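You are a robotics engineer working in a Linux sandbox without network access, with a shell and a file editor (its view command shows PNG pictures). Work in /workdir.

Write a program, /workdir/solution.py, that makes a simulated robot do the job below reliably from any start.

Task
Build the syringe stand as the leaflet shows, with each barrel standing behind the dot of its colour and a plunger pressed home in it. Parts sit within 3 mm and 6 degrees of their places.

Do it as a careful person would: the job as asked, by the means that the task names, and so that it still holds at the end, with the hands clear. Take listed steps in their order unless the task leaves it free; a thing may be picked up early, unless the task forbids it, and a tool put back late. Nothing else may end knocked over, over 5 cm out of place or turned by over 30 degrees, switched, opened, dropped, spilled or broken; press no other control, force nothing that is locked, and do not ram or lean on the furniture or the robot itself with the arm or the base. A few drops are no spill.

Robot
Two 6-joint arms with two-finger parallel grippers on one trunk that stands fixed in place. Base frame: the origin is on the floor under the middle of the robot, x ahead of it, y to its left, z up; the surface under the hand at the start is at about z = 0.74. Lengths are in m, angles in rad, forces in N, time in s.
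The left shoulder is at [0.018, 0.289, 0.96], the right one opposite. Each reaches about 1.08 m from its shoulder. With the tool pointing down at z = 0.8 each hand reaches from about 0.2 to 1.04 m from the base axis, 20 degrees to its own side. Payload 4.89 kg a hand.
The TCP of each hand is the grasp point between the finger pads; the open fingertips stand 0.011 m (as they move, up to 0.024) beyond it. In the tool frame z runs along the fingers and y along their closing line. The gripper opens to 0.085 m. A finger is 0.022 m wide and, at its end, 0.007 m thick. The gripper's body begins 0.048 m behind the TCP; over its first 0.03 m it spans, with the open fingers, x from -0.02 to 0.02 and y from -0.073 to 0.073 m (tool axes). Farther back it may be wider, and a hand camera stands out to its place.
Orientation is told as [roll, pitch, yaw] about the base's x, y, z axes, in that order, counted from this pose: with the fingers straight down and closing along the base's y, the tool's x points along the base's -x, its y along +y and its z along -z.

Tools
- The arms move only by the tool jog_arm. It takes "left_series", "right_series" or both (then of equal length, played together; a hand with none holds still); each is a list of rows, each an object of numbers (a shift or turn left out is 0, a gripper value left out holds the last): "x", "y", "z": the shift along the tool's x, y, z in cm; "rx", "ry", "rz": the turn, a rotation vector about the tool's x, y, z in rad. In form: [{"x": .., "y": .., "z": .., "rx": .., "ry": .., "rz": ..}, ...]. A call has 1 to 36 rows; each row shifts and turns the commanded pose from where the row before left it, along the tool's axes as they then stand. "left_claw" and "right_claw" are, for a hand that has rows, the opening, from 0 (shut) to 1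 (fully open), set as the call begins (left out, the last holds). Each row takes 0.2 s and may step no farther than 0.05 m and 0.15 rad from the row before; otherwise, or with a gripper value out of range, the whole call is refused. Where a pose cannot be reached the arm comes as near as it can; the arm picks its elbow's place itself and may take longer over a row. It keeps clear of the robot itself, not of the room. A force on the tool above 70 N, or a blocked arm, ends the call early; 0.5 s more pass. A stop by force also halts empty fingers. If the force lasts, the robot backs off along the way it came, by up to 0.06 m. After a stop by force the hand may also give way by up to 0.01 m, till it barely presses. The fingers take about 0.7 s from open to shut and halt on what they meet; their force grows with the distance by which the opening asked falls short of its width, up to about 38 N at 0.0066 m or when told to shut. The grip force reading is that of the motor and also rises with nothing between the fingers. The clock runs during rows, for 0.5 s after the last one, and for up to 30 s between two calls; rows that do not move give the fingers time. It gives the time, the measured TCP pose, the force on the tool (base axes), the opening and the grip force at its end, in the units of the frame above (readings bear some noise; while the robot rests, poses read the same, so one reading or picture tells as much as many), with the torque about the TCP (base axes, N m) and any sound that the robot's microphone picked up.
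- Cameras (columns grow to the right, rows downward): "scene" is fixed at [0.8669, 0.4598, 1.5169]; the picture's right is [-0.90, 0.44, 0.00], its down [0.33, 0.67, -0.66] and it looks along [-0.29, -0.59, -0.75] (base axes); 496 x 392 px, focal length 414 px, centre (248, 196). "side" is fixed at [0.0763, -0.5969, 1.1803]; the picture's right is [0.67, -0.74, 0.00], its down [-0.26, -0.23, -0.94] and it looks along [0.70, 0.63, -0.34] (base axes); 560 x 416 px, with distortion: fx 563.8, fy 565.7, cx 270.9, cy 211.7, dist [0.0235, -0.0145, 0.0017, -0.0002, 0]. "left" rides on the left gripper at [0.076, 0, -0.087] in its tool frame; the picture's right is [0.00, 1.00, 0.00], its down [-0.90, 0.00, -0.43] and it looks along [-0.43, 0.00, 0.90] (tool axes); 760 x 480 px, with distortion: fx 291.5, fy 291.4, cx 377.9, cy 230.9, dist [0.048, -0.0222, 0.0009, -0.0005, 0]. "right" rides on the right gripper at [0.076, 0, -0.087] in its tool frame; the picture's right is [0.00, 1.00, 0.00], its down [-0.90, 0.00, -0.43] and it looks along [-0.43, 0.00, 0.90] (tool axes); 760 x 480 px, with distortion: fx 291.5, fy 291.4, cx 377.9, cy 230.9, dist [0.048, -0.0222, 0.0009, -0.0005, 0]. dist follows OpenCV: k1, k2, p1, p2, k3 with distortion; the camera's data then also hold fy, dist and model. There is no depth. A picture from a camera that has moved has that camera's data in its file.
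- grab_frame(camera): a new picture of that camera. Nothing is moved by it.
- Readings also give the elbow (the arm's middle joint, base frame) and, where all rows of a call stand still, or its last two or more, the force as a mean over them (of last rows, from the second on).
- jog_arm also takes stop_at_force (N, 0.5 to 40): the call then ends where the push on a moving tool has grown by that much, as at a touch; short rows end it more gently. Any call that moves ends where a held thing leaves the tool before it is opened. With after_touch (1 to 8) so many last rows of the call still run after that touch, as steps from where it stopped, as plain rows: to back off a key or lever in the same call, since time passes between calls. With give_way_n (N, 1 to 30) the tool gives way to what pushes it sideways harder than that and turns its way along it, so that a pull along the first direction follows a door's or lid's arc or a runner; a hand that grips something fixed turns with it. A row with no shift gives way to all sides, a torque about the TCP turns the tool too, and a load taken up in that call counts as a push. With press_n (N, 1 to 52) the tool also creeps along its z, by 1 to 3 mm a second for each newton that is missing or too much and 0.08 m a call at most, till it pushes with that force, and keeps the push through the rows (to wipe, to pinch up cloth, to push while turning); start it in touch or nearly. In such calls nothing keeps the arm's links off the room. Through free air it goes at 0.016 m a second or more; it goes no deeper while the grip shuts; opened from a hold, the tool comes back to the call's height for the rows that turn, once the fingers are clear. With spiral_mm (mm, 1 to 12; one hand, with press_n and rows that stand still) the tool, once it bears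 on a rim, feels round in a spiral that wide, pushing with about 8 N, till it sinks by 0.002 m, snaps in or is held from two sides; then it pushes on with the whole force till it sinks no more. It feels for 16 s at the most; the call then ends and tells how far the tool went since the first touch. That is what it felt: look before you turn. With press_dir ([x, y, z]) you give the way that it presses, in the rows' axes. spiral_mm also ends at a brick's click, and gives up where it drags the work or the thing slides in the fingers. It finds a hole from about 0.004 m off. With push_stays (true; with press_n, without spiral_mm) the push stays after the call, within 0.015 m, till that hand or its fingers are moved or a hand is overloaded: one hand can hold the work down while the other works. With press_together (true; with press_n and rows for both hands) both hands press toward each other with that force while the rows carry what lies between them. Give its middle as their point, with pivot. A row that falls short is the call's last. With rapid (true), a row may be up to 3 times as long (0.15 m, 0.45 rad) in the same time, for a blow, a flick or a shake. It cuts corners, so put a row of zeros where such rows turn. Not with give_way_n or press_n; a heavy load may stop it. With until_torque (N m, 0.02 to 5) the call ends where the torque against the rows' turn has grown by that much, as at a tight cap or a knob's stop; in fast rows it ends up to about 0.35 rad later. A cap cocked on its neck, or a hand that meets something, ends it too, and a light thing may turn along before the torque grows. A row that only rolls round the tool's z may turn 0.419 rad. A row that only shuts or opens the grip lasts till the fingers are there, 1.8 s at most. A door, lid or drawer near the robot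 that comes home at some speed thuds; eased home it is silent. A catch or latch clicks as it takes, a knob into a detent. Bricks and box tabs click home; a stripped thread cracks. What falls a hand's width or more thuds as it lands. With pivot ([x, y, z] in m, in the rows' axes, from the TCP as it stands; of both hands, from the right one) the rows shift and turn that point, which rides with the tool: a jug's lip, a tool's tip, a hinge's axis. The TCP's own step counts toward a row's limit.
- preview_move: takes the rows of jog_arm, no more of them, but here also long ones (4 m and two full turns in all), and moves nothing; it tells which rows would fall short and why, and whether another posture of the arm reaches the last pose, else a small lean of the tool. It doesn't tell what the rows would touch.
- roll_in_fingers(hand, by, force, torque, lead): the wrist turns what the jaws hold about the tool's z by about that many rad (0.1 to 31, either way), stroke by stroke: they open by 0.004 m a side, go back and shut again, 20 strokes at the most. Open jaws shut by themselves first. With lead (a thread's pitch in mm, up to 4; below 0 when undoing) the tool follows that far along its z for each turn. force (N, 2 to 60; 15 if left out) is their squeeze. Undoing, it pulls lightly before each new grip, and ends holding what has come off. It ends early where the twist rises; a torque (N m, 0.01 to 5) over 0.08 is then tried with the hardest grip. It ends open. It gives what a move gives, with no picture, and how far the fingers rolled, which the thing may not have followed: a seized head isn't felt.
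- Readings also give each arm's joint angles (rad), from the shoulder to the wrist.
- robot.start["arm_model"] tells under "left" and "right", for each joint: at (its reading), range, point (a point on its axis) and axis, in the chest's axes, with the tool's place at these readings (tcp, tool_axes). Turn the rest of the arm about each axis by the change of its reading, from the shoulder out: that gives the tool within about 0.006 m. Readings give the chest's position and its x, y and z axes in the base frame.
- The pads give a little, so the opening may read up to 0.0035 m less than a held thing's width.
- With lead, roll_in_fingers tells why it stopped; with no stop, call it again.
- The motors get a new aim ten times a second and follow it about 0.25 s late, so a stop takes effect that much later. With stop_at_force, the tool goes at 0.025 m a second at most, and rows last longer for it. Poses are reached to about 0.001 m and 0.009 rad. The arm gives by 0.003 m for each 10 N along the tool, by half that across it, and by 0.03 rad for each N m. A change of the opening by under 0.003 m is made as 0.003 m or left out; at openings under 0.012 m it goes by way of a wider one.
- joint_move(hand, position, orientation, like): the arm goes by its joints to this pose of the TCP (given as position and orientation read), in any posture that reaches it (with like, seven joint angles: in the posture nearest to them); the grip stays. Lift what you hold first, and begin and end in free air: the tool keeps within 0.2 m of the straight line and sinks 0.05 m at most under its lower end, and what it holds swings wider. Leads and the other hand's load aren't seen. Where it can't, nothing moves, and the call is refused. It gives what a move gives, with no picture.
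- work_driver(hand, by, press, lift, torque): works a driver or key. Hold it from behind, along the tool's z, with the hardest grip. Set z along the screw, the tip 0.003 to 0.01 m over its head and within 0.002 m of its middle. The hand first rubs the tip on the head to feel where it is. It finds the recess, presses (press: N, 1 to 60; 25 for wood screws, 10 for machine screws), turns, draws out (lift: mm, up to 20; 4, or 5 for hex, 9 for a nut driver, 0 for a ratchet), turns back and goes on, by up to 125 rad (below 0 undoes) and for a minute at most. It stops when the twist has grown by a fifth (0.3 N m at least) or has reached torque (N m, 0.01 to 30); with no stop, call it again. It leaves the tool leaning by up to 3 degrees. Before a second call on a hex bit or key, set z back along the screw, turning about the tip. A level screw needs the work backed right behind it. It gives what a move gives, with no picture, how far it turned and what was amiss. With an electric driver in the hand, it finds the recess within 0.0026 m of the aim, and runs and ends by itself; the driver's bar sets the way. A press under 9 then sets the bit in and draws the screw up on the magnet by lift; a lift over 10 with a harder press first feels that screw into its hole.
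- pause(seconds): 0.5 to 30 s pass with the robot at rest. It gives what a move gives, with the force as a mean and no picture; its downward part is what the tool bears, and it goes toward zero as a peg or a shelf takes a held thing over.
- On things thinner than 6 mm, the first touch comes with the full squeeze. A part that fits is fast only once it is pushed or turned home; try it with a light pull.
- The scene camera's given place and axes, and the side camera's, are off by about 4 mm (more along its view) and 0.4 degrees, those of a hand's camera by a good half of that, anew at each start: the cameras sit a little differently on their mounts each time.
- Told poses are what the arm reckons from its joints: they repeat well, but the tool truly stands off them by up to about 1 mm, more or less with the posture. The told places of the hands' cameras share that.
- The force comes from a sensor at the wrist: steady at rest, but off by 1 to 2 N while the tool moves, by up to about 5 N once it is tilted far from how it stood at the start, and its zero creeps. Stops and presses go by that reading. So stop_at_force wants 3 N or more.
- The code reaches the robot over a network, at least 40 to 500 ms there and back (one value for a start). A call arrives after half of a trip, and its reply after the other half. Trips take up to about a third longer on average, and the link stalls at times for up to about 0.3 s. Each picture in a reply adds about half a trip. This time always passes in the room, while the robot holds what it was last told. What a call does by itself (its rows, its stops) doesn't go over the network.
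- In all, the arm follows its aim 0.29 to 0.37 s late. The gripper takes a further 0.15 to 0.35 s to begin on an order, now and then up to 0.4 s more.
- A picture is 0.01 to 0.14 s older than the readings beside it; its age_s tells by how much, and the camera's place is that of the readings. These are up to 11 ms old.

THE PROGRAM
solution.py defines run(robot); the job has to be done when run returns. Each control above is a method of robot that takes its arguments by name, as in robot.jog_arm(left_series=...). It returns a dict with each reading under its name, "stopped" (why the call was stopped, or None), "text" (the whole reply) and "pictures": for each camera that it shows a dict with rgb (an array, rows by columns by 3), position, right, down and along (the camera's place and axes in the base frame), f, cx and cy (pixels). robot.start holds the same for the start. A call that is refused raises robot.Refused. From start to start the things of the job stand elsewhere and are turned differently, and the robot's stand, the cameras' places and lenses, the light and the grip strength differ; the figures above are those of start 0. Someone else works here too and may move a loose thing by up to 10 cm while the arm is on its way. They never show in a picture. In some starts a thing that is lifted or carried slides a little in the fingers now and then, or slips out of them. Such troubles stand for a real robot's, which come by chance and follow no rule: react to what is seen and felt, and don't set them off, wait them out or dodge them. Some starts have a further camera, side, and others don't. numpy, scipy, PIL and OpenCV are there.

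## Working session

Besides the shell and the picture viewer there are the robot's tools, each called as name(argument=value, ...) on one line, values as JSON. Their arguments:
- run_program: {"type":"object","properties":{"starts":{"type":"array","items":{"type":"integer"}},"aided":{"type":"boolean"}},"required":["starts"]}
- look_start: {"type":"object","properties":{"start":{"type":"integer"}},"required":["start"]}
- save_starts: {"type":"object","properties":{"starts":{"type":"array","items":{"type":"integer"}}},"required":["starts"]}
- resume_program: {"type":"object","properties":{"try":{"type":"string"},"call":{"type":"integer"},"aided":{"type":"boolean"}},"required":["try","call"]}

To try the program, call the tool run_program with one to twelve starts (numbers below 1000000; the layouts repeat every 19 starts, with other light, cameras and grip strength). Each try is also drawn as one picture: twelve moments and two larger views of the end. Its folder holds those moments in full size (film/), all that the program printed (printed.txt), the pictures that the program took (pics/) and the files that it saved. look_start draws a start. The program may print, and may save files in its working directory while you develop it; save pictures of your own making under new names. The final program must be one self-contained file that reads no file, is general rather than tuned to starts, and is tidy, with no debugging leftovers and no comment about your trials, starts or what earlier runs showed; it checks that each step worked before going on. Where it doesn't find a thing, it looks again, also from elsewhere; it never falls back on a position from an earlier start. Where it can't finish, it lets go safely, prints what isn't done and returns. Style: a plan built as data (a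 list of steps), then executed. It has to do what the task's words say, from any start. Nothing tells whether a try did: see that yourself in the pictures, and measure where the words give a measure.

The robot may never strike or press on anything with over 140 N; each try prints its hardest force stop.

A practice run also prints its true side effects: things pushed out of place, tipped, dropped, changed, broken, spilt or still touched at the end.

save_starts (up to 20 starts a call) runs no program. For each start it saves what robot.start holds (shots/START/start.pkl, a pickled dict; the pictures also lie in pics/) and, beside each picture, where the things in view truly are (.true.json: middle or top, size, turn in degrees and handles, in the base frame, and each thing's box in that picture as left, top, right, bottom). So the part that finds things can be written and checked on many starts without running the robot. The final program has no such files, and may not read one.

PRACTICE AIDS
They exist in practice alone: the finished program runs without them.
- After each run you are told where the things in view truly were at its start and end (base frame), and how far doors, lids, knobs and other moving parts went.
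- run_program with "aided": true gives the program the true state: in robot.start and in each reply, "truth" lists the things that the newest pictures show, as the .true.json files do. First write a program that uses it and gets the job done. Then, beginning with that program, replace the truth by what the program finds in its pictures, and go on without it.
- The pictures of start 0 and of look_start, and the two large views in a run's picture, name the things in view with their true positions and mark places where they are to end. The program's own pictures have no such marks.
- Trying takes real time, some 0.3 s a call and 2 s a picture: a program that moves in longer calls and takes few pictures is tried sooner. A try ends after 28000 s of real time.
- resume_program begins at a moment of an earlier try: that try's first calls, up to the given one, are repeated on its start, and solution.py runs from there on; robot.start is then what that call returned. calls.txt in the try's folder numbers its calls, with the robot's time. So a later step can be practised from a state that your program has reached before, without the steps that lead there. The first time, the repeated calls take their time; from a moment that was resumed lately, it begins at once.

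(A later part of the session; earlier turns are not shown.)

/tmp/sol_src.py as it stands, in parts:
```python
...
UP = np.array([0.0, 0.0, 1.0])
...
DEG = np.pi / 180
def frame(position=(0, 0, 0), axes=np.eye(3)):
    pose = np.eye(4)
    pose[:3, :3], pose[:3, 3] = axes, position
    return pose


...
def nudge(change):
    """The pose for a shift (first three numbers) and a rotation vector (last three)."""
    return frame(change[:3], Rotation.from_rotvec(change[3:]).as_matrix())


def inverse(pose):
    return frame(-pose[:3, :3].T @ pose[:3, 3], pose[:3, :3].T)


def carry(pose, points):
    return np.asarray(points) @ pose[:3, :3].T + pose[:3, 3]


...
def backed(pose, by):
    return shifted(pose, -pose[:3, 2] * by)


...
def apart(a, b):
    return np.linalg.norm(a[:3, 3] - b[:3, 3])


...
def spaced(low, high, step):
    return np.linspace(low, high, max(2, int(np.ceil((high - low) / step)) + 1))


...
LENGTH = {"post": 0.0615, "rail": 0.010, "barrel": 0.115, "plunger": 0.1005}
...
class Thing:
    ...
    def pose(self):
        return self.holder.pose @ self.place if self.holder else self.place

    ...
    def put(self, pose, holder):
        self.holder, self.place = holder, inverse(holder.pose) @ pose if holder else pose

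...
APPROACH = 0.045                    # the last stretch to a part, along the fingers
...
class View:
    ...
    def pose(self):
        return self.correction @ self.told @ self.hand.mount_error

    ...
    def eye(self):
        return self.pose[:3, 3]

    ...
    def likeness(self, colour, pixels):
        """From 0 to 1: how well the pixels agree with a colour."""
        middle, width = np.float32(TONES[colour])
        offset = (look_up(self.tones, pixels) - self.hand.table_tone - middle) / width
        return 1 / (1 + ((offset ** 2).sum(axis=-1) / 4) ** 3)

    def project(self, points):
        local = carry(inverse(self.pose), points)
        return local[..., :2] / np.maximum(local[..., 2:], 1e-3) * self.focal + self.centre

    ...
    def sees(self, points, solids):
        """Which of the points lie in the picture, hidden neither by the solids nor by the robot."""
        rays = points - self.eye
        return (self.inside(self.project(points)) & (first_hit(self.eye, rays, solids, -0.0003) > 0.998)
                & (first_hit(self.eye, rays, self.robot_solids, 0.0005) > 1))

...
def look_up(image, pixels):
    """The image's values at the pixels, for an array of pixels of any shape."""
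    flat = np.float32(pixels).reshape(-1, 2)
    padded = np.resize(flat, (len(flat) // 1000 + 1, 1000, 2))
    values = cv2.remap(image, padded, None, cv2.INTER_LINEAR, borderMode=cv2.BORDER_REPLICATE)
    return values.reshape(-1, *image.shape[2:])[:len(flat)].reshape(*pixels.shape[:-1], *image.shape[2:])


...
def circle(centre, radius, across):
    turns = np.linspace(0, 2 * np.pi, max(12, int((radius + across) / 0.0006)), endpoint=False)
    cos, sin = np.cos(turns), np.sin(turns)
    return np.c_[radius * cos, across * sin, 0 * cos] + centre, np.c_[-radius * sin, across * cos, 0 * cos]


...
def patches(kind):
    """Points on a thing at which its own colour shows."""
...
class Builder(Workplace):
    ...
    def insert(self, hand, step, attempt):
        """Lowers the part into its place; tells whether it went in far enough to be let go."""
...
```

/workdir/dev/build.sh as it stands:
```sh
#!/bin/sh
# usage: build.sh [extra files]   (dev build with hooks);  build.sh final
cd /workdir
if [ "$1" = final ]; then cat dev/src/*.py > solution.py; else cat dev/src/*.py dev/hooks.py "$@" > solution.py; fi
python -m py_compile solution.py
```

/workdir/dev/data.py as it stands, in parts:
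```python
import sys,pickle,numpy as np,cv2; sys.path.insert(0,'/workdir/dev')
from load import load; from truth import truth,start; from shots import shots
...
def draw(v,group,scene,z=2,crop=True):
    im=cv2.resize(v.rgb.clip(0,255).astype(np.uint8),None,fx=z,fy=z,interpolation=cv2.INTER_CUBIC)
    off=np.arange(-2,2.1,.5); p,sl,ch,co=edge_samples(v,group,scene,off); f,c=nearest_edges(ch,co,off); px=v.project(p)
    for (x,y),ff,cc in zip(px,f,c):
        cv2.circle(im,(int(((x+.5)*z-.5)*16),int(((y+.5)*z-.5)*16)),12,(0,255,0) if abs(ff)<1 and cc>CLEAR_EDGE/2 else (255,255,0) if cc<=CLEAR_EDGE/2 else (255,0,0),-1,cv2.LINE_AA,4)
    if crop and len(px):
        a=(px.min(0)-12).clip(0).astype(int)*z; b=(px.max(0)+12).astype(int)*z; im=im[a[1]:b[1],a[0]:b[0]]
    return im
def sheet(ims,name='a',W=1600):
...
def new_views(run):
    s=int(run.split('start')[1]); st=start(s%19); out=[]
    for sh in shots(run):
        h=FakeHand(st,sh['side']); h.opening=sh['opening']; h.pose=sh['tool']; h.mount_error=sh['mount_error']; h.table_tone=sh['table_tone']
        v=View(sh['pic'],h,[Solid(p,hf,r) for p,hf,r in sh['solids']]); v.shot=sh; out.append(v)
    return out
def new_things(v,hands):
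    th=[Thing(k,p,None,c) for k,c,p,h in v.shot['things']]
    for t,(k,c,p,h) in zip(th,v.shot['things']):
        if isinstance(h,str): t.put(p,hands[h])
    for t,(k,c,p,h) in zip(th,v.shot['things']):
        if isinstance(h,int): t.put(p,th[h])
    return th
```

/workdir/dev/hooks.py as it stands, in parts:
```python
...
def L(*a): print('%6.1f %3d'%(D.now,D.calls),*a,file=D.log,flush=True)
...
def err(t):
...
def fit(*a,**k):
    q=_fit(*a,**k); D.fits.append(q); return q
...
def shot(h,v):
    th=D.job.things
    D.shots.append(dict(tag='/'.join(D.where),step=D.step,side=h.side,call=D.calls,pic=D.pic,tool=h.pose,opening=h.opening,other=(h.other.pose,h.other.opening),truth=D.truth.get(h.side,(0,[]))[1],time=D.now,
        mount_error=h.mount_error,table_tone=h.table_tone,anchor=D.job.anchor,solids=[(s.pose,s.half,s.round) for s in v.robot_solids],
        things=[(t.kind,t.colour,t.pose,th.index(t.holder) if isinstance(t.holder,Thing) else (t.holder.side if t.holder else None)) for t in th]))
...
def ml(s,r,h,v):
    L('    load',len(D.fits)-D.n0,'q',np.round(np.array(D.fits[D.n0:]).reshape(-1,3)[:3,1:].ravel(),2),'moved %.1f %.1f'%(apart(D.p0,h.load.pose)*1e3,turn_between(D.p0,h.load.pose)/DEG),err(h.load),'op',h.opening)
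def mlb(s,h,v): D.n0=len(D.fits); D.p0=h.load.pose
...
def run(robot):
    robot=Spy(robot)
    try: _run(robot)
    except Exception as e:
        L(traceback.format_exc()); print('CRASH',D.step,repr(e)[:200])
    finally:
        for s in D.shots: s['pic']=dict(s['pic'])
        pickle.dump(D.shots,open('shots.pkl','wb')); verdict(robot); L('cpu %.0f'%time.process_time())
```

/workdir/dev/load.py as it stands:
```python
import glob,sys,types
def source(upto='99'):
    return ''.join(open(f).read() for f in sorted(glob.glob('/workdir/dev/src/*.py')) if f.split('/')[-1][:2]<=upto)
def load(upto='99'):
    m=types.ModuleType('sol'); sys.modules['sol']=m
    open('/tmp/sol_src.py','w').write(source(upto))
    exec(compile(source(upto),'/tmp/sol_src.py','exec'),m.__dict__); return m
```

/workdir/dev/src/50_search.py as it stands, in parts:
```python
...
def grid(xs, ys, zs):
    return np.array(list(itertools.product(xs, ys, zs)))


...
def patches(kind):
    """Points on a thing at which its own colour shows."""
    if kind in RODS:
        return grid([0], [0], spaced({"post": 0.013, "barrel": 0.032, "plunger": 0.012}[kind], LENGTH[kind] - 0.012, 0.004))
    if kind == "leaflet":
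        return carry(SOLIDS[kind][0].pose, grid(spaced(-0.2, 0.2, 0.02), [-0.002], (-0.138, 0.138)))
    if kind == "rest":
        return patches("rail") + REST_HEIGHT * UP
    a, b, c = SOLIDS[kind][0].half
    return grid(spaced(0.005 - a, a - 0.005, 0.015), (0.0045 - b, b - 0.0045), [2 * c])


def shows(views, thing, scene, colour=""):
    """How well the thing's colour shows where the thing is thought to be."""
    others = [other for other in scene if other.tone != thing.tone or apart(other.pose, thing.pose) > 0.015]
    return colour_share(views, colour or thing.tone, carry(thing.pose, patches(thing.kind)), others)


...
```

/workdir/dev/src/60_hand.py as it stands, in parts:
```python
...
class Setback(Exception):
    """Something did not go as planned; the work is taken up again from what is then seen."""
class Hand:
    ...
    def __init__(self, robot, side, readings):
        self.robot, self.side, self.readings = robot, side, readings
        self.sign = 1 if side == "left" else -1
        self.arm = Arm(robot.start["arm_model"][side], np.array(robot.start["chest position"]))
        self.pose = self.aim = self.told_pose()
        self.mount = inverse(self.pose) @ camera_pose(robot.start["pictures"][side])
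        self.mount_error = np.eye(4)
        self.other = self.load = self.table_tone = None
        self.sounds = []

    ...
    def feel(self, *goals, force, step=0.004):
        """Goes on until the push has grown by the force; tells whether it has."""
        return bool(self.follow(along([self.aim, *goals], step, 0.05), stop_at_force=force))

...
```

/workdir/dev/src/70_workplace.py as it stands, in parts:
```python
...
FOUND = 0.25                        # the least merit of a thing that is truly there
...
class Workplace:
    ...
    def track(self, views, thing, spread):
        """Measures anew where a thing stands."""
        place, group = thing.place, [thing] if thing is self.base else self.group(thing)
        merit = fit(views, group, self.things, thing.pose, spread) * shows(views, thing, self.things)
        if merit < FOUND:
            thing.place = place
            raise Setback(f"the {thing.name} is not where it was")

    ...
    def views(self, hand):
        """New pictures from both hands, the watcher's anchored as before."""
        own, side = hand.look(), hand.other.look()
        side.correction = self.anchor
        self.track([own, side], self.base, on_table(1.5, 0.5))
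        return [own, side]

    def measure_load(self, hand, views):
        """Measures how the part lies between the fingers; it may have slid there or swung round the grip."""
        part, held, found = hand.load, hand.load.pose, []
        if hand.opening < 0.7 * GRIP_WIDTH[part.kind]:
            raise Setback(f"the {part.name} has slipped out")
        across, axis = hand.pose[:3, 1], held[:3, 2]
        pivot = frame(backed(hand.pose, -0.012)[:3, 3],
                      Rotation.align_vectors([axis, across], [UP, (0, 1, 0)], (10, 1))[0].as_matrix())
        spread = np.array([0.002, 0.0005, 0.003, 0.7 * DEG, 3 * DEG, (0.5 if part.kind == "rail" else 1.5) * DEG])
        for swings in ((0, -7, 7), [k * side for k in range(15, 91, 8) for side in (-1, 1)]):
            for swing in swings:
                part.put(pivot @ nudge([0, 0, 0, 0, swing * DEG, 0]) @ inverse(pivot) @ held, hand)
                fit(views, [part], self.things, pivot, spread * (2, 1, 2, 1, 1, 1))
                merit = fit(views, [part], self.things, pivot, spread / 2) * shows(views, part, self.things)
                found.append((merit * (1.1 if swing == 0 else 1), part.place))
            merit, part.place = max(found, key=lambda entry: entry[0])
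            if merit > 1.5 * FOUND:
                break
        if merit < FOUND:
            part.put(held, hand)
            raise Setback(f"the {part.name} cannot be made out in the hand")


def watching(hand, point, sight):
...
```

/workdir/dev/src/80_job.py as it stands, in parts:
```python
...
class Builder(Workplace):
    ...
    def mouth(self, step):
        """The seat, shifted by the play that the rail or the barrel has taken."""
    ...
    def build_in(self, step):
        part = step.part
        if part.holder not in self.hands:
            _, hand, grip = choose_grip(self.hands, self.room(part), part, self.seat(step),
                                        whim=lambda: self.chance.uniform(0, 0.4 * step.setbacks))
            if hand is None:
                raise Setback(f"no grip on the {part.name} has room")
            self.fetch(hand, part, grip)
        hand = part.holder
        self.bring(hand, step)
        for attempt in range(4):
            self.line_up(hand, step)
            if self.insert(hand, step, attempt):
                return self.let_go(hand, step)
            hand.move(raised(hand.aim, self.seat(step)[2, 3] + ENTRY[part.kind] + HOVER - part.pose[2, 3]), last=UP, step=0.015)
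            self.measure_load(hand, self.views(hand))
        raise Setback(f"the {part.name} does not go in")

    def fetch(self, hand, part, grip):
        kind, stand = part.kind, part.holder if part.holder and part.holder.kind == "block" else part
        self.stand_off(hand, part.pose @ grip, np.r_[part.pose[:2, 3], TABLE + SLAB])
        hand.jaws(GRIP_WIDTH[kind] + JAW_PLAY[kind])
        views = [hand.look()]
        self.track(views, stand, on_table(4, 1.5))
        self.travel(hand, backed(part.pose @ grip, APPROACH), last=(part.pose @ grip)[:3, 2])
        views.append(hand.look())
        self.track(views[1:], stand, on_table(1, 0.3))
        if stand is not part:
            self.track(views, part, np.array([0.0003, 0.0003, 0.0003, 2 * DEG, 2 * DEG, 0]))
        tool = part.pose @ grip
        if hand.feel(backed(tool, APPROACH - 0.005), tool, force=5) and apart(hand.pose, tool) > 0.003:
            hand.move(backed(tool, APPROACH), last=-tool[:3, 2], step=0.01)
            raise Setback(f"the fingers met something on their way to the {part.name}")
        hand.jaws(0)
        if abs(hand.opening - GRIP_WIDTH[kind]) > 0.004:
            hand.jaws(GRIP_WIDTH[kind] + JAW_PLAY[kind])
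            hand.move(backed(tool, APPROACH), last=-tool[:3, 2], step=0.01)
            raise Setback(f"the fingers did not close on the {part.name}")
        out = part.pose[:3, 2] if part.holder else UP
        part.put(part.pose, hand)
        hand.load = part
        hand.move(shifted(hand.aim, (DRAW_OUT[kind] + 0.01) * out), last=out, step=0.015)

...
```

```bash
cd /workdir && cat > /tmp/a.py <<'EOF'
import sys; sys.path.insert(0,'/workdir/dev')
from data import *
ims=[]
for run,calls in (('015_start0',(43,44)),('015_start1',(42,43)),('015_start12',(42,43))):
    V=[v for v in new_views(run) if v.shot['call'] in calls]
    H={v.hand.side:v.hand for v in V}
    th=new_things(V[0],H); part=[t for t in th if t.holder in H.values()][0]
    for v in V:
        pts=carry(part.pose,patches('post')); px=v.project(pts); seen=v.sees(pts,[s for t in th if t is not part for s in t.solids])
        print(run,v.hand.side,seen.astype(int),np.round(v.likeness('post',px),2))
        print(np.round((look_up(v.tones,px)-v.hand.table_tone)[seen],2).tolist())
        c=v.project(carry(part.pose,.03*UP)).astype(int); r=90 if v.hand.side=='right' else 45; z=3 if v.hand.side=='right' else 6
        im=draw(v,[part],th,z,False)
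        for p,s in zip(px,seen): cv2.circle(im,tuple(((p+.5)*z).astype(int)),3,(255,0,255) if s else (0,0,255),-1)
        ims.append(im[max(0,c[1]-r)*z:(c[1]+r)*z,(c[0]-r+1)*z:(c[0]+r-2)*z])
sheet(ims)
EOF
python /tmp/a.py
```

```text
015_start0 right [1 1 1 1 1 1 1 1 1 1 1] [1.   1.   1.   1.   1.   0.56 0.52 0.2  0.11 0.12 0.28]
[[0.23999999463558197, -1.059999942779541, -1.3600000143051147], [0.25, -1.0199999809265137, -1.350000023841858], [0.23999999463558197, -1.0499999523162842, -1.3700000047683716], [0.25, -1.059999942779541, -1.4299999475479126], [0.28999999165534973, -1.0700000524520874, -1.5700000524520874], [0.4699999988079071, -0.9900000095367432, -1.9500000476837158], [0.46000000834465027, -0.9399999976158142, -2.0299999713897705], [0.5299999713897705, -0.8199999928474426, -2.2200000286102295], [0.5799999833106995, -0.7400000095367432, -2.309999942779541], [0.5199999809265137, -0.6899999976158142, -2.4100000858306885], [0.41999998688697815, -0.699999988079071, -2.3399999141693115]]
015_start0 left [0 0 0 0 0 0 0 0 0 0 0] [0.38 0.14 0.06 0.04 0.09 0.09 0.08 0.04 0.06 0.07 0.09]
[]
015_start1 right [1 1 1 1 1 1 1 1 1 1 1] [0.98 0.96 0.97 0.92 0.66 0.24 0.11 0.09 0.06 0.06 0.04]
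[[0.33000001311302185, -1.1299999952316284, -1.6299999952316284], [0.3400000035762787, -1.149999976158142, -1.6799999475479126], [0.3199999928474426, -1.1699999570846558, -1.659999966621399], [0.3700000047683716, -1.159999966621399, -1.7400000095367432], [0.44999998807907104, -1.0800000429153442, -1.909999966621399], [0.550000011920929, -0.8899999856948853, -2.0899999141693115], [0.6000000238418579, -0.8600000143051147, -2.2799999713897705], [0.6000000238418579, -0.7200000286102295, -2.2799999713897705], [0.6000000238418579, -0.5199999809265137, -2.359999895095825], [0.6200000047683716, -0.6499999761581421, -2.440000057220459], [0.550000011920929, -0.2800000011920929, -2.5299999713897705]]
015_start1 left [0 0 0 0 0 0 0 0 0 0 0] [0.15 0.02 0.03 0.02 0.02 0.02 0.02 0.03 0.07 0.14 0.1 ]
[]
015_start12 right [1 1 1 1 1 1 1 1 1 1 1] [0.98 0.97 0.92 0.95 0.91 0.51 0.19 0.11 0.06 0.04 0.03]
[[0.36000001430511475, -1.059999942779541, -1.5399999618530273], [0.3799999952316284, -1.0199999809265137, -1.5399999618530273], [0.4000000059604645, -1.100000023841858, -1.6100000143051147], [0.38999998569488525, -1.0399999618530273, -1.590000033378601], [0.4099999964237213, -1.0199999809265137, -1.649999976158142], [0.5099999904632568, -1.0199999809265137, -1.840000033378601], [0.6000000238418579, -0.8999999761581421, -2.0], [0.6299999952316284, -0.7900000214576721, -2.119999885559082], [0.6600000262260437, -0.6700000166893005, -2.259999990463257], [0.6899999976158142, -0.6000000238418579, -2.369999885559082], [0.6899999976158142, -0.4300000071525574, -2.430000066757202]]
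015_start12 left [0 0 0 0 0 0 0 0 0 0 0] [0.04 0.01 0.01 0.02 0.01 0.01 0.01 0.01 0.02 0.06 0.07]
[]
```

View /workdir/view/a.png

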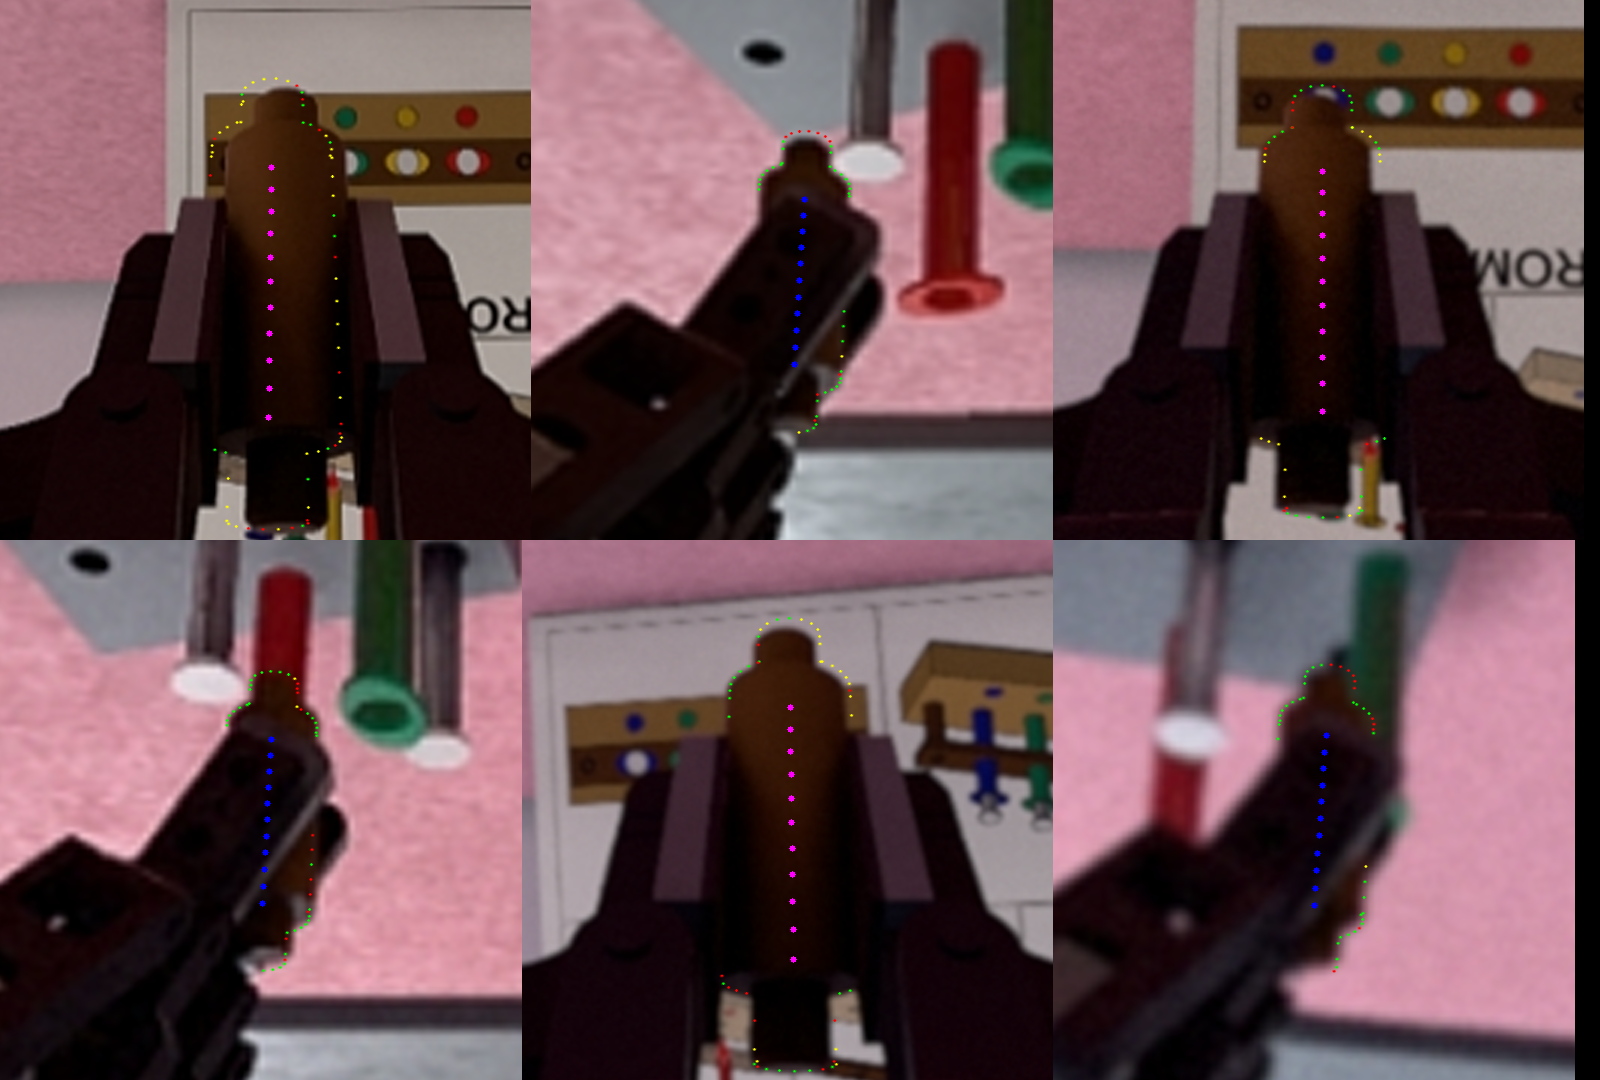

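```bash
cd /workdir && python - <<'EOF'
import re
p='dev/src/50_search.py'; s=open(p).read()
s=s.replace('''        return grid([0], [0], spaced({"post": 0.013, "barrel": 0.032, "plunger": 0.012}[kind], LENGTH[kind] - 0.012, 0.004))
''','''        low, high = {"post": (0.004, 0.028), "barrel": (0.032, 0.103), "plunger": (0.012, 0.088)}[kind]
        return grid([0], [0], spaced(low, high, 0.004))
''')
open(p,'w').write(s)
p='dev/src/70_workplace.py'; s=open(p).read()
old=s[s.index('        spread = np.array([0.002, 0.0005, 0.003'):s.index('        if merit < FOUND:\n            part.put(held, hand)')]
new='''        spread = np.array([0.002, 0.001, 0.003, 0.7 * DEG, 3 * DEG, (0.5 if part.kind == "rail" else 1.5) * DEG])
        near = [(0, 0), (0, -7), (0, 7), (0.005, 0)]
        far = ([(slide, 0) for slide in (0.01, 0.015, 0.02)] if part.kind == "post" else
               [(0.002, swing * side) for swing in range(14, 64, 7) for side in (-1, 1)])
        for guesses in (near, far):
            for slide, swing in guesses:
                part.put(pivot @ nudge([0, 0, -slide, 0, swing * DEG, 0]) @ inverse(pivot) @ held, hand)
                fit(views, [part], self.things, pivot, spread * (2, 1, 2, 1, 1, 1))
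                merit = fit(views, [part], self.things, pivot, spread / 2) * shows(views, part, self.things)
                found.append((merit * (1 if slide or swing else 1.1), part.place))
            merit, part.place = max(found, key=lambda entry: entry[0])
            if merit > 2 * FOUND:
                break
'''
s=s.replace(old,new)
s=s.replace('''            raise Setback(f"the {part.name} cannot be made out in the hand")
''','''            raise Setback(f"the {part.name} cannot be made out in the hand")
        hand.middle = (part.place[:3, 3] + part.place[:3, 2] * carry(inverse(part.pose), pivot[:3, 3])[2])[1]
''')
open(p,'w').write(s)
p='dev/src/60_hand.py'; s=open(p).read()
s=s.replace('''        self.mount_error = np.eye(4)
        self.other''','''        self.mount_error = np.eye(4)
        self.middle = 0.0           # where the fingers meet along the tool's y, as the camera sees it
        self.other''')
open(p,'w').write(s)
p='dev/src/80_job.py'; s=open(p).read()
s=s.replace('''        tool = part.pose @ grip
        if hand.feel(backed(tool, APPROACH - 0.005)''','''        tool = part.pose @ grip @ frame((0, -hand.middle, 0))
        if hand.feel(backed(tool, APPROACH - 0.005)''')
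s=s.replace('''        self.measure_load(hand, self.views(hand))
        return part.pose[2, 3] < height + (0.003 if part.kind in ("post", "rail") else 0.008)
''','''        self.measure_load(hand, self.views(hand))
        beside = np.linalg.norm((carry(part.pose, LENGTH[part.kind] / 2 * UP) - mouth[:3, 3])[:2])
        return beside < 0.005 and part.pose[2, 3] < height + (0.003 if part.kind in ("post", "rail") else 0.008)
''')
open(p,'w').write(s)
p='dev/hooks.py'; s=open(p).read()
s=s.replace("err(h.load),'op',h.opening)","err(h.load),'op',h.opening,'mid %.1f'%(h.middle*1e3))").replace("reshape(-1,3)[:3,1:]","reshape(-1,3)[:4,1:]")
s=s.replace("L(traceback.format_exc()); print","open('trace.txt','w').write(traceback.format_exc()); L('CRASH',repr(e)[:200]); print")
open(p,'w').write(s)
EOF
dev/build.sh && echo ok
```

```text
ok
```

run_program(starts=[0,1,12], aided=true)

```text
start 0: the program ran to its end; ended at 236 s after 94 calls; force stops 0; side effects: none; picture: runs/016_start0/film.png
truly, at the start (base frame, m): syringe stand base middle [0.749, -0.083, 0.758], turned -78.0 degrees; stand post middle [0.626, 0.181, 0.797], turned -63.0 degrees; stand post middle [0.697, -0.341, 0.797], turned -66.0 degrees; stand rail middle [0.583, -0.148, 0.757], turned -85.0 degrees; syringe barrel middle [0.756, -0.341, 0.805], turned 24.0 degrees; syringe barrel middle [0.707, 0.251, 0.805], turned -63.0 degrees; syringe barrel middle [0.781, -0.275, 0.805], turned -66.0 degrees; syringe barrel middle [0.685, 0.184, 0.805], turned 27.0 degrees; syringe plunger middle [0.802, -0.32, 0.794], turned -66.0 degrees; syringe plunger middle [0.73, 0.207, 0.794], turned -63.0 degrees; syringe plunger middle [0.736, -0.296, 0.794], turned -66.0 degrees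; syringe plunger middle [0.663, 0.228, 0.794], turned -63.0 degrees; drying block middle [0.672, 0.205, 0.758], turned -63.0 degrees; rail rest middle [0.583, -0.148, 0.746], turned -85.0 degrees; drying block middle [0.744, -0.319, 0.758], turned -66.0 degrees
truly, at the end (base frame, m): syringe stand base middle [0.749, -0.083, 0.758], turned -78.0 degrees; stand post middle [0.736, 0.029, 0.797], turned -79.0 degrees; stand post middle [0.782, -0.19, 0.797], turned -79.0 degrees; stand rail middle [0.583, -0.148, 0.757], turned -85.0 degrees; syringe barrel middle [0.756, -0.341, 0.805], turned 24.0 degrees; syringe barrel middle [0.707, 0.251, 0.805], turned -63.0 degrees; syringe barrel middle [0.781, -0.275, 0.805], turned -66.0 degrees; syringe barrel middle [0.685, 0.184, 0.805], turned 27.0 degrees; syringe plunger middle [0.802, -0.32, 0.794], turned -66.0 degrees; syringe plunger middle [0.73, 0.207, 0.794], turned -63.0 degrees; syringe plunger middle [0.736, -0.295, 0.794], turned -66.0 degrees; syringe plunger middle [0.663, 0.228, 0.794], turned -63.0 degrees; drying block middle [0.672, 0.205, 0.758], turned -63.0 degrees; rail rest middle [0.583, -0.148, 0.746], turned -85.0 degrees; syringe leaflet middle [0.991, -0.035, 0.873], turned -92.0 degrees; drying block middle [0.744, -0.319, 0.758], turned -66.0 degrees
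Setback while trying to build in the post: the post does not sit right.
CRASH build in the post RuntimeError('no recovery yet')
VERDICT False po0.7 po0.5 ra199.4 ba206.2/-75 ba218.3/12 ba172.5/12 ba126.8/12 pl223.9 pl240.0 pl196.9 pl155.5

start 1: the program ran to its end; ended at 236 s after 98 calls; force stops 0; side effects: stand rail is still touched; picture: runs/016_start1/film.png
truly, at the start (base frame, m): syringe stand base middle [0.819, 0.071, 0.758], turned -73.0 degrees; stand post middle [0.683, 0.337, 0.797], turned -96.0 degrees; stand post middle [0.737, -0.172, 0.797], turned -76.0 degrees; stand rail middle [0.622, 0.051, 0.757], turned -105.0 degrees; syringe barrel middle [0.795, -0.182, 0.805], turned 14.0 degrees; syringe barrel middle [0.789, 0.351, 0.805], turned -96.0 degrees; syringe barrel middle [0.831, -0.122, 0.805], turned -76.0 degrees; syringe barrel middle [0.734, 0.306, 0.805], turned -6.0 degrees; syringe plunger middle [0.844, -0.17, 0.794], turned -76.0 degrees; syringe plunger middle [0.784, 0.301, 0.794], turned -96.0 degrees; syringe plunger middle [0.783, -0.134, 0.794], turned -76.0 degrees; syringe plunger middle [0.739, 0.356, 0.794], turned -96.0 degrees; drying block middle [0.735, 0.331, 0.758], turned -96.0 degrees; drying block middle [0.787, -0.159, 0.758], turned -76.0 degrees; rail rest middle [0.622, 0.051, 0.746], turned -105.0 degrees; syringe leaflet middle [1.019, 0.135, 0.873], turned -89.0 degrees
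truly, at the end (base frame, m): syringe stand base middle [0.819, 0.071, 0.758], turned -73.0 degrees; stand post middle [0.796, 0.182, 0.797], turned -118.0 degrees; stand post middle [0.861, -0.033, 0.797], turned -88.0 degrees; stand rail middle [0.827, 0.074, 0.915], turned -73.0 degrees; syringe barrel middle [0.795, -0.183, 0.805], turned 15.0 degrees; syringe barrel middle [0.789, 0.351, 0.805], turned -96.0 degrees; syringe barrel middle [0.831, -0.122, 0.805], turned -75.0 degrees; syringe barrel middle [0.734, 0.306, 0.805], turned -6.0 degrees; syringe plunger middle [0.844, -0.17, 0.794], turned -75.0 degrees; syringe plunger middle [0.784, 0.301, 0.794], turned -96.0 degrees; syringe plunger middle [0.783, -0.134, 0.794], turned -75.0 degrees; syringe plunger middle [0.739, 0.356, 0.794], turned -96.0 degrees; syringe leaflet middle [1.019, 0.135, 0.873], turned -89.0 degrees; rail rest middle [0.622, 0.051, 0.746], turned -105.0 degrees; drying block middle [0.787, -0.159, 0.758], turned -75.0 degrees; drying block middle [0.735, 0.331, 0.758], turned -96.0 degrees
Setback while trying to build in the rail: the base is not where it was.
CRASH build in the rail RuntimeError('no recovery yet')
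VERDICT False po1.0 po0.4 ra92.0 ba182.0/67 ba218.1/-2 ba174.0/-2 ba131.1/-2 pl166.9 pl211.7 pl196.5 pl160.6

start 12: the program ran to its end; ended at 158 s after 58 calls; force stops 0; side effects: none; picture: runs/016_start12/film.png
truly, at the start (base frame, m): syringe stand base middle [0.921, 0.019, 0.758], turned -84.0 degrees; stand post middle [0.822, 0.278, 0.797], turned -97.0 degrees; stand post middle [0.819, -0.25, 0.797], turned -92.0 degrees; stand rail middle [0.767, -0.037, 0.757], turned -62.0 degrees; syringe barrel middle [0.872, -0.276, 0.805], turned -2.0 degrees; syringe barrel middle [0.928, 0.29, 0.805], turned -97.0 degrees; syringe barrel middle [0.923, -0.228, 0.805], turned -92.0 degrees; syringe barrel middle [0.872, 0.246, 0.805], turned -7.0 degrees; syringe plunger middle [0.922, -0.278, 0.794], turned -92.0 degrees; syringe plunger middle [0.922, 0.24, 0.794], turned -97.0 degrees; syringe plunger middle [0.873, -0.226, 0.794], turned -92.0 degrees; syringe plunger middle [0.879, 0.296, 0.794], turned -97.0 degrees; drying block middle [0.874, 0.271, 0.758], turned -97.0 degrees; drying block middle [0.871, -0.251, 0.758], turned -92.0 degrees; rail rest middle [0.767, -0.037, 0.746], turned -62.0 degrees
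truly, at the end (base frame, m): syringe stand base middle [0.923, 0.02, 0.758], turned -85.0 degrees; stand post middle [0.822, 0.278, 0.797], turned -97.0 degrees; stand post middle [0.944, -0.091, 0.797], turned -83.0 degrees; stand rail middle [0.767, -0.037, 0.757], turned -62.0 degrees; syringe barrel middle [0.872, -0.276, 0.805], turned -2.0 degrees; syringe barrel middle [0.928, 0.29, 0.805], turned -97.0 degrees; syringe barrel middle [0.923, -0.228, 0.805], turned -92.0 degrees; syringe barrel middle [0.872, 0.246, 0.805], turned -7.0 degrees; syringe plunger middle [0.922, -0.278, 0.794], turned -92.0 degrees; syringe plunger middle [0.922, 0.24, 0.794], turned -97.0 degrees; syringe plunger middle [0.873, -0.226, 0.794], turned -92.0 degrees; syringe plunger middle [0.879, 0.296, 0.794], turned -97.0 degrees; drying block middle [0.871, -0.251, 0.758], turned -92.0 degrees; rail rest middle [0.767, -0.037, 0.746], turned -62.0 degrees; syringe leaflet middle [1.165, 0.037, 0.873], turned -77.0 degrees; drying block middle [0.874, 0.271, 0.758], turned -97.0 degrees
Setback while trying to build in the post: the right hand did not get where it should: it fell short.
CRASH build in the post RuntimeError('no recovery yet')
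VERDICT False po177.3 po1.3 ra187.7 ba165.8/78 ba210.6/78 ba226.3/-7 ba180.8/-7 pl154.8 pl199.7 pl235.2 pl193.4
```

```bash
cd /workdir && for r in 016_start0 016_start1 016_start12; do echo $r; cut -c1-190 runs/$r/log.txt | grep -v 'track r. base\|track l. base' | sed -n '8,$p'; done
```

```text
016_start0
 107.8  32 == build in the post 0.112
 107.8  32   fetch right 0.696 -0.340 0.807 r0 t30 h10 ahead 10.0
 118.3  35     track r block q 0.75 c 0.91 err   1.5   1.0  -1.2 dyaw 0.6
 121.8  37     track r block q 0.77 c 0.89 err   1.4   1.3  -1.3 dyaw 0.6
 121.8  37     track rr post q 0.93 c 0.91 err   1.1   1.5  -1.6 rel  -0.3   0.6  -0.2 lean 0.3/0
 130.5  40   fetched op 0.0175
 130.5  40   bring
 140.3  42     watch 0.784 -0.003 1.082 r0 t40 h-90
 140.3  44     track r base q 0.89 c 0.95 err   1.0   1.0  -1.2 dyaw 0.1
 140.3  44     track l base q 0.84 c 0.80 err   0.9   0.3  -0.4 dyaw 0.3
 140.3  44     load 12 q [0.77 0.88 0.81 0.87 0.74 0.88 0.72 0.88] moved 2.0 3.2 err   0.8   1.0  -1.5 rel  -0.1   0.0  -0.3 lean 3.4/0 op 0.0175 mid 1.4
 140.3  44   line_up
 145.3  47     load 12 q [0.77 0.79 0.82 0.79 0.84 0.77 0.85 0.78] moved 0.6 2.4 err   1.0   0.7  -2.3 rel  -0.0  -0.1  -0.9 lean 2.1/3 op 0.0175 mid 1.5
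 148.8  50     load 12 q [0.84 0.81 0.78 0.81 0.82 0.81 0.84 0.81] moved 0.1 0.7 err   1.2   1.5  -1.2 rel   0.1   0.6  -0.1 lean 0.7/1 op 0.0175 mid 1.7
 153.7  51       * stopped in row 9 (right hand): the force on the tool changed by as muc  [0.4, -0.1, 1.1] [0.779, -0.1907, 0.8077]
 153.7  53     load 12 q [0.89 0.66 0.7  0.66 0.73 0.65 0.86 0.66] moved 0.1 0.2 err   1.5   0.9  -1.5 rel   0.6   0.1  -0.2 lean 0.7/1 op 0.0175 mid 1.8
 153.7  53   insert True 0.778 -0.191 0.807 r0 t29 h-3 height 0.1
 153.7  53   let_go
 160.6  57     seated post q 0.94 c 0.75 err   1.1   0.8  -1.8 rel   0.1  -0.2  -0.4 lean 0.8/0 skew -0.3
 160.6  57 == build in the post -0.112
 160.6  57   fetch left 0.622 0.183 0.809 r0 t30 h-18 ahead 10.0
 174.3  61     track l block q 0.85 c 0.90 err   1.6   0.5  -1.2 dyaw 0.5
 177.9  63     track l block q 0.77 c 0.89 err   1.8   0.8  -1.3 dyaw 0.6
 177.9  63     track ll post q 0.96 c 0.90 err   1.4   0.8  -1.5 rel   0.5  -0.2  -0.2 lean 0.6/0
 186.2  66   fetched op 0.0181
 186.2  66   bring
 198.9  69     watch 0.738 -0.157 1.083 r-0 t40 h90
 198.9  71     track l base q 0.89 c 0.93 err   1.7   0.9  -0.8 dyaw 0.2
 198.9  71     track r base q 0.82 c 0.95 err   1.5   0.8  -0.8 dyaw 0.1
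 198.9  71     load 12 q [0.72 0.89 0.75 0.89 0.71 0.88 0.72 0.89] moved 1.2 2.0 err   1.8   1.2  -2.0 rel   0.0   0.3  -1.1 lean 2.2/1 op 0.0181 mid 0.3
 198.9  71   line_up
 203.8  74     load 12 q [0.81 0.86 0.7  0.86 0.77 0.85 0.81 0.86] moved 0.5 1.2 err   1.4   1.2  -1.4 rel  -0.5   0.2  -0.5 lean 1.2/3 op 0.0181 mid 0.3
 207.5  77     load 12 q [0.83 0.85 0.84 0.85 0.75 0.84 0.85 0.85] moved 0.1 0.8 err   1.1   0.8  -1.6 rel  -0.9  -0.1  -0.9 lean 0.7/2 op 0.0181 mid 0.4
 211.7  80     load 12 q [0.76 0.87 0.81 0.87 0.85 0.87 0.8  0.87] moved 1.1 1.9 err   0.9   1.4  -1.5 rel  -0.9   0.6  -0.8 lean 1.8/3 op 0.0181 mid 0.3
 215.8  83     load 12 q [0.76 0.86 0.85 0.86 0.65 0.84 0.77 0.86] moved 2.4 3.1 err   1.4   0.7  -1.5 rel  -0.5  -0.3  -0.6 lean 3.2/1 op 0.0181 mid 0.4
 219.9  84       * stopped in row 8 (left hand): the force on the tool changed by as much  [2.8, -0.7, -1.7] [0.7316, 0.031, 0.8162]
 219.9  84     spiral
 226.2  85       * stopped in row 3 (left hand): it sank and bears again, or is held from  [2.5, -1.1, 0.6] [0.733, 0.0311, 0.8078]
 226.2  87     load 12 q [0.63 0.78 0.69 0.8  0.85 0.79 0.68 0.78] moved 2.3 3.4 err   1.3   1.4  -1.6 rel  -0.3  -0.3  -0.8 lean 0.2/1 op 0.0181 mid 0.3
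 226.2  87   insert True 0.733 0.032 0.807 r-0 t30 h-18 height -0.5
 226.2  87   let_go
 233.1  91     seated post q 0.98 c 0.85 err   0.7   1.2  -1.4 rel  -0.7  -0.3  -0.7 lean 6.0/0 skew 14.7
 233.1  91 !!!! let_go the post does not sit right fits [0.97 0.98 0.85]
 233.1  91   recover
 233.1  91 CRASH RuntimeError('no recovery yet')
 233.1  94 VERDICT False po0.7 po0.5 ra199.4 ba206.2/-75 ba218.3/12 ba172.5/12 ba126.8/12 pl223.9 pl240.0 pl196.9 pl155.5
 233.1  94 cpu 41
016_start1
  94.2  31 == build in the post 0.112
  94.2  31   fetch right 0.732 -0.174 0.808 r0 t30 h14 ahead 10.0
 104.0  34     track r block q 0.62 c 0.87 err  -0.3  -1.0  -0.4 dyaw 0.4
 107.0  36     track r block q 0.52 c 0.87 err  -0.5  -1.0  -0.6 dyaw 0.5
 107.0  36     track rr post q 0.97 c 0.90 err  -1.2  -1.0  -0.9 rel  -0.2   0.5  -0.6 lean 0.7/0
 114.3  39   fetched op 0.018
 114.3  39   bring
 123.7  41     watch 0.861 0.150 1.085 r0 t40 h-90
 123.7  43     track r base q 0.88 c 0.94 err  -0.9  -1.3  -0.2 dyaw -0.0
 123.7  43     track l base q 0.84 c 0.89 err  -0.8   0.7  -0.3 dyaw 0.0
 123.7  43     load 12 q [0.71 0.82 0.72 0.8  0.67 0.82 0.7  0.82] moved 1.3 1.0 err  -0.7  -0.7  -0.4 rel   0.1   0.6  -0.2 lean 1.0/1 op 0.018 mid -0.7
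 123.7  43   line_up
 127.9  46     load 21 q [0.68 0.62 0.7  0.63 0.61 0.57 0.68 0.59] moved 1.6 1.0 err  -0.1  -2.0  -1.2 rel   0.7  -0.5  -0.8 lean 1.2/1 op 0.018 mid -1.2
 131.7  47       * stopped in row 8 (right hand): the force on the tool changed by as muc  [1.2, -0.1, 1.4] [0.8538, -0.0338, 0.8164]
 131.7  47     spiral
 134.3  48       * stopped in row 3 (right hand): it sank and bears again, or is held fro  [0.0, -0.5, 1.6] [0.8537, -0.0337, 0.8087]
 134.3  50     load 21 q [0.75 0.52 0.72 0.66 0.68 0.53 0.75 0.52] moved 5.5 6.2 err   2.2  -1.6  -1.6 rel   2.2  -0.4  -1.3 lean 7.5/1 op 0.018 mid -1.3
 134.3  50   insert True 0.853 -0.034 0.809 r1 t31 h2 height -0.8
 134.3  50   let_go
 140.6  54     seated post q 0.94 c 0.73 err  -0.0  -1.6  -0.8 rel   0.1  -0.3  -0.5 lean 0.2/0 skew -14.7
 140.6  54 == build in the post -0.112
 140.6  54   fetch left 0.680 0.338 0.808 r0 t30 h-6 ahead 10.0
 154.1  58     track l block q 0.86 c 0.89 err  -1.0   0.9  -0.2 dyaw -0.1
 157.1  60     track l block q 0.74 c 0.89 err  -1.4   0.8  -0.3 dyaw -0.1
 157.1  60     track ll post q 0.95 c 0.89 err  -1.2   0.3  -0.6 lean 0.3/0
 164.7  63   fetched op 0.018
 164.7  63   bring
 176.5  66     watch 0.794 -0.005 1.084 r-0 t40 h90
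 176.5  68     track l base q 0.89 c 0.95 err  -1.1   0.3   0.1 dyaw -0.1
 176.5  68     track r base q 0.82 c 0.95 err  -0.2  -1.7  -0.8 dyaw -0.1
 176.5  68     load 12 q [0.71 0.88 0.72 0.88 0.63 0.86 0.72 0.88] moved 3.1 2.6 err  -0.7  -0.1  -1.0 rel   0.4  -0.4  -1.1 lean 2.3/1 op 0.018 mid 0.2
 176.5  68   line_up
 180.6  71     load 12 q [0.84 0.76 0.65 0.73 0.84 0.76 0.84 0.76] moved 2.0 2.0 err  -1.1   0.4  -1.3 rel  -0.1   0.4  -1.1 lean 2.2/3 op 0.018 mid 0.3
 183.3  74     load 12 q [0.79 0.78 0.79 0.78 0.76 0.75 0.8  0.78] moved 0.1 0.2 err  -0.8   0.4  -1.1 rel   0.3   0.3  -0.8 lean 0.5/1 op 0.018 mid 0.3
 186.8  75       * stopped in row 9 (left hand): the force on the tool changed by as much  [-0.4, -0.8, -1.4] [0.79, 0.1825, 0.8161]
 186.8  75     spiral
 194.9  76       * stopped in row 3 (left hand): it sank and bears again, or is held from  [0.7, -2.6, -1.0] [0.7909, 0.1822, 0.8088]
 194.9  78     load 12 q [0.74 0.73 0.51 0.75 0.71 0.72 0.74 0.73] moved 2.2 0.5 err   1.4  -0.2  -2.2 rel   3.0  -0.6  -1.8 lean 0.8/1 op 0.0177 mid 0.3
 194.9  78   insert True 0.790 0.182 0.809 r0 t29 h-13 height -1.5
 194.9  78   let_go
 200.7  82     seated post q 0.95 c 0.83 err  -1.4  -0.2  -0.8 rel   0.3  -0.8  -0.5 lean 0.3/0 skew -29.9
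 200.7  82 == build in the rail 0.0
 200.7  82   fetch left 0.623 0.050 0.769 r0 t-0 h-105 ahead 0.0
 209.6  85     track l rail q 0.67 c 0.60 err  -0.6  -0.6  -2.1 rel   1.1  -1.2  -1.8 dyaw 0.3 lean 0.0/0
 213.1  87     track l rail q 0.81 c 0.47 err  -0.7  -0.6  -0.8 rel   0.9  -1.2  -0.5 dyaw 0.3 lean 0.0/0
 220.3  90   fetched op 0.034
 220.3  90   bring
 235.0  93     watch 0.695 -0.055 1.085 r0 t40 h45
 235.0  95 !!!! track the base is not where it was fits [0.47 0.   0.  ]
 235.0  95   recover
 235.0  95 CRASH RuntimeError('no recovery yet')
 235.0  98 VERDICT False po1.0 po0.4 ra92.0 ba182.0/67 ba218.1/-2 ba174.0/-2 ba131.1/-2 pl166.9 pl211.7 pl196.5 pl160.6
 235.0  98 cpu 41
016_start12
  93.8  31 == build in the post 0.112
  93.8  31   fetch right 0.815 -0.250 0.809 r-0 t30 h-2 ahead 10.0
 103.6  34     track r block q 0.73 c 0.90 err   0.8  -1.2   0.0 dyaw 0.3
 106.5  36     track r block q 0.69 c 0.82 err   1.0  -1.2  -0.0 dyaw 0.3
 106.5  36     track rr post q 0.95 c 0.69 err   0.6  -0.6  -0.3 rel  -0.4   0.8  -0.5 lean 1.1/0
 113.7  39   fetched op 0.018
 113.7  39   bring
 122.8  41     watch 0.897 0.087 1.084 r0 t40 h-75
 122.8  43     track r base q 0.87 c 0.97 err   1.2  -1.4   0.4 dyaw -0.3
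 122.8  43     track l base q 0.77 c 0.91 err  -0.6  -0.6  -0.7 dyaw -0.2
 122.8  43     load 12 q [0.76 0.8  0.72 0.8  0.74 0.79 0.76 0.8 ] moved 1.5 0.9 err   2.2  -0.9  -0.0 rel   1.0   0.5  -0.4 lean 1.0/1 op 0.018 mid -0.1
 122.8  43   line_up
 126.7  46     load 21 q [0.7  0.58 0.75 0.58 0.63 0.57 0.7  0.58] moved 0.1 1.2 err   1.3  -1.0   0.4 rel  -0.1   0.3  -0.1 lean 1.4/2 op 0.018 mid -0.1
 129.6  49     load 12 q [0.74 0.71 0.75 0.73 0.73 0.71 0.81 0.72] moved 0.0 0.6 err   1.2  -1.8  -0.4 rel   0.1  -0.4  -0.9 lean 0.7/3 op 0.018 mid -0.1
 132.8  50       * stopped in row 9 (right hand): the force on the tool changed by as muc  [0.5, -2.7, -1.2] [0.9392, -0.0935, 0.8164]
 132.8  50     spiral
 150.8  53     load 12 q [0.85 0.67 0.65 0.62 0.53 0.64 0.91 0.67] moved 2.0 1.9 err   1.0  -1.2   0.1 rel  -0.9  -0.1  -0.5 lean 1.8/1 op 0.018 mid -0.1
 150.8  53   insert True 0.942 -0.092 0.807 r1 t28 h4 height -0.2
 150.8  53   let_go
 157.1  55 !!!! let_go the right hand did not get where it should: it fell short fits [0.55 0.91 0.67]
 157.1  55   recover
 157.1  55 CRASH RuntimeError('no recovery yet')
 157.1  58 VERDICT False po177.3 po1.3 ra187.7 ba165.8/78 ba210.6/78 ba226.3/-7 ba180.8/-7 pl154.8 pl199.7 pl235.2 pl193.4
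 157.1  58 cpu 35
```

```bash
cd /workdir && ls runs/016_start12; sed -n '49,56p' runs/016_start12/calls.txt | cut -c1-700; grep -n -i spiral runs/016_start1/calls.txt | cut -c1-600; cat > /tmp/a.py <<'EOF'
import sys; sys.path.insert(0,'/workdir/dev')
from data import *
ims=[]
for run,calls in (('016_start0',(90,91)),('016_start1',(49,50))):
    V=[v for v in new_views(run) if v.shot['call'] in calls]
    H={v.hand.side:v.hand for v in V}
    th=new_things(V[0],H); part=min([t for t in th if t.kind=='post'],key=lambda t:apart(t.pose,V[0].hand.pose))
    V[1].correction=V[1].shot['anchor']
    for v in V:
        c=v.project(carry(part.pose,.03*UP)).astype(int); r=80 if v is V[0] else 40; z=3 if v is V[0] else 6
        im=draw(v,[part],th,z,False)
        ims.append(im[max(0,c[1]-r)*z:(c[1]+r)*z,(c[0]-r+14*3//z)*z:(c[0]+r-14*3//z)*z])
ims+=[v.rgb.clip(0,255).astype(np.uint8) for v in new_views('016_start1') if v.shot['call'] in (94,95)]
sheet(ims)
EOF
python /tmp/a.py
```

```text
calls.txt
film
film.png
log.txt
pics
printed.txt
shots.pkl
solution.py
trace.txt
49 129.8 s grab_frame
50 132.8 s jog_arm
51 150.8 s jog_arm
52 150.9 s grab_frame
53 151.0 s grab_frame
54 154.4 s jog_arm
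55 157.1 s jog_arm
56 157.2 s grab_frame
```

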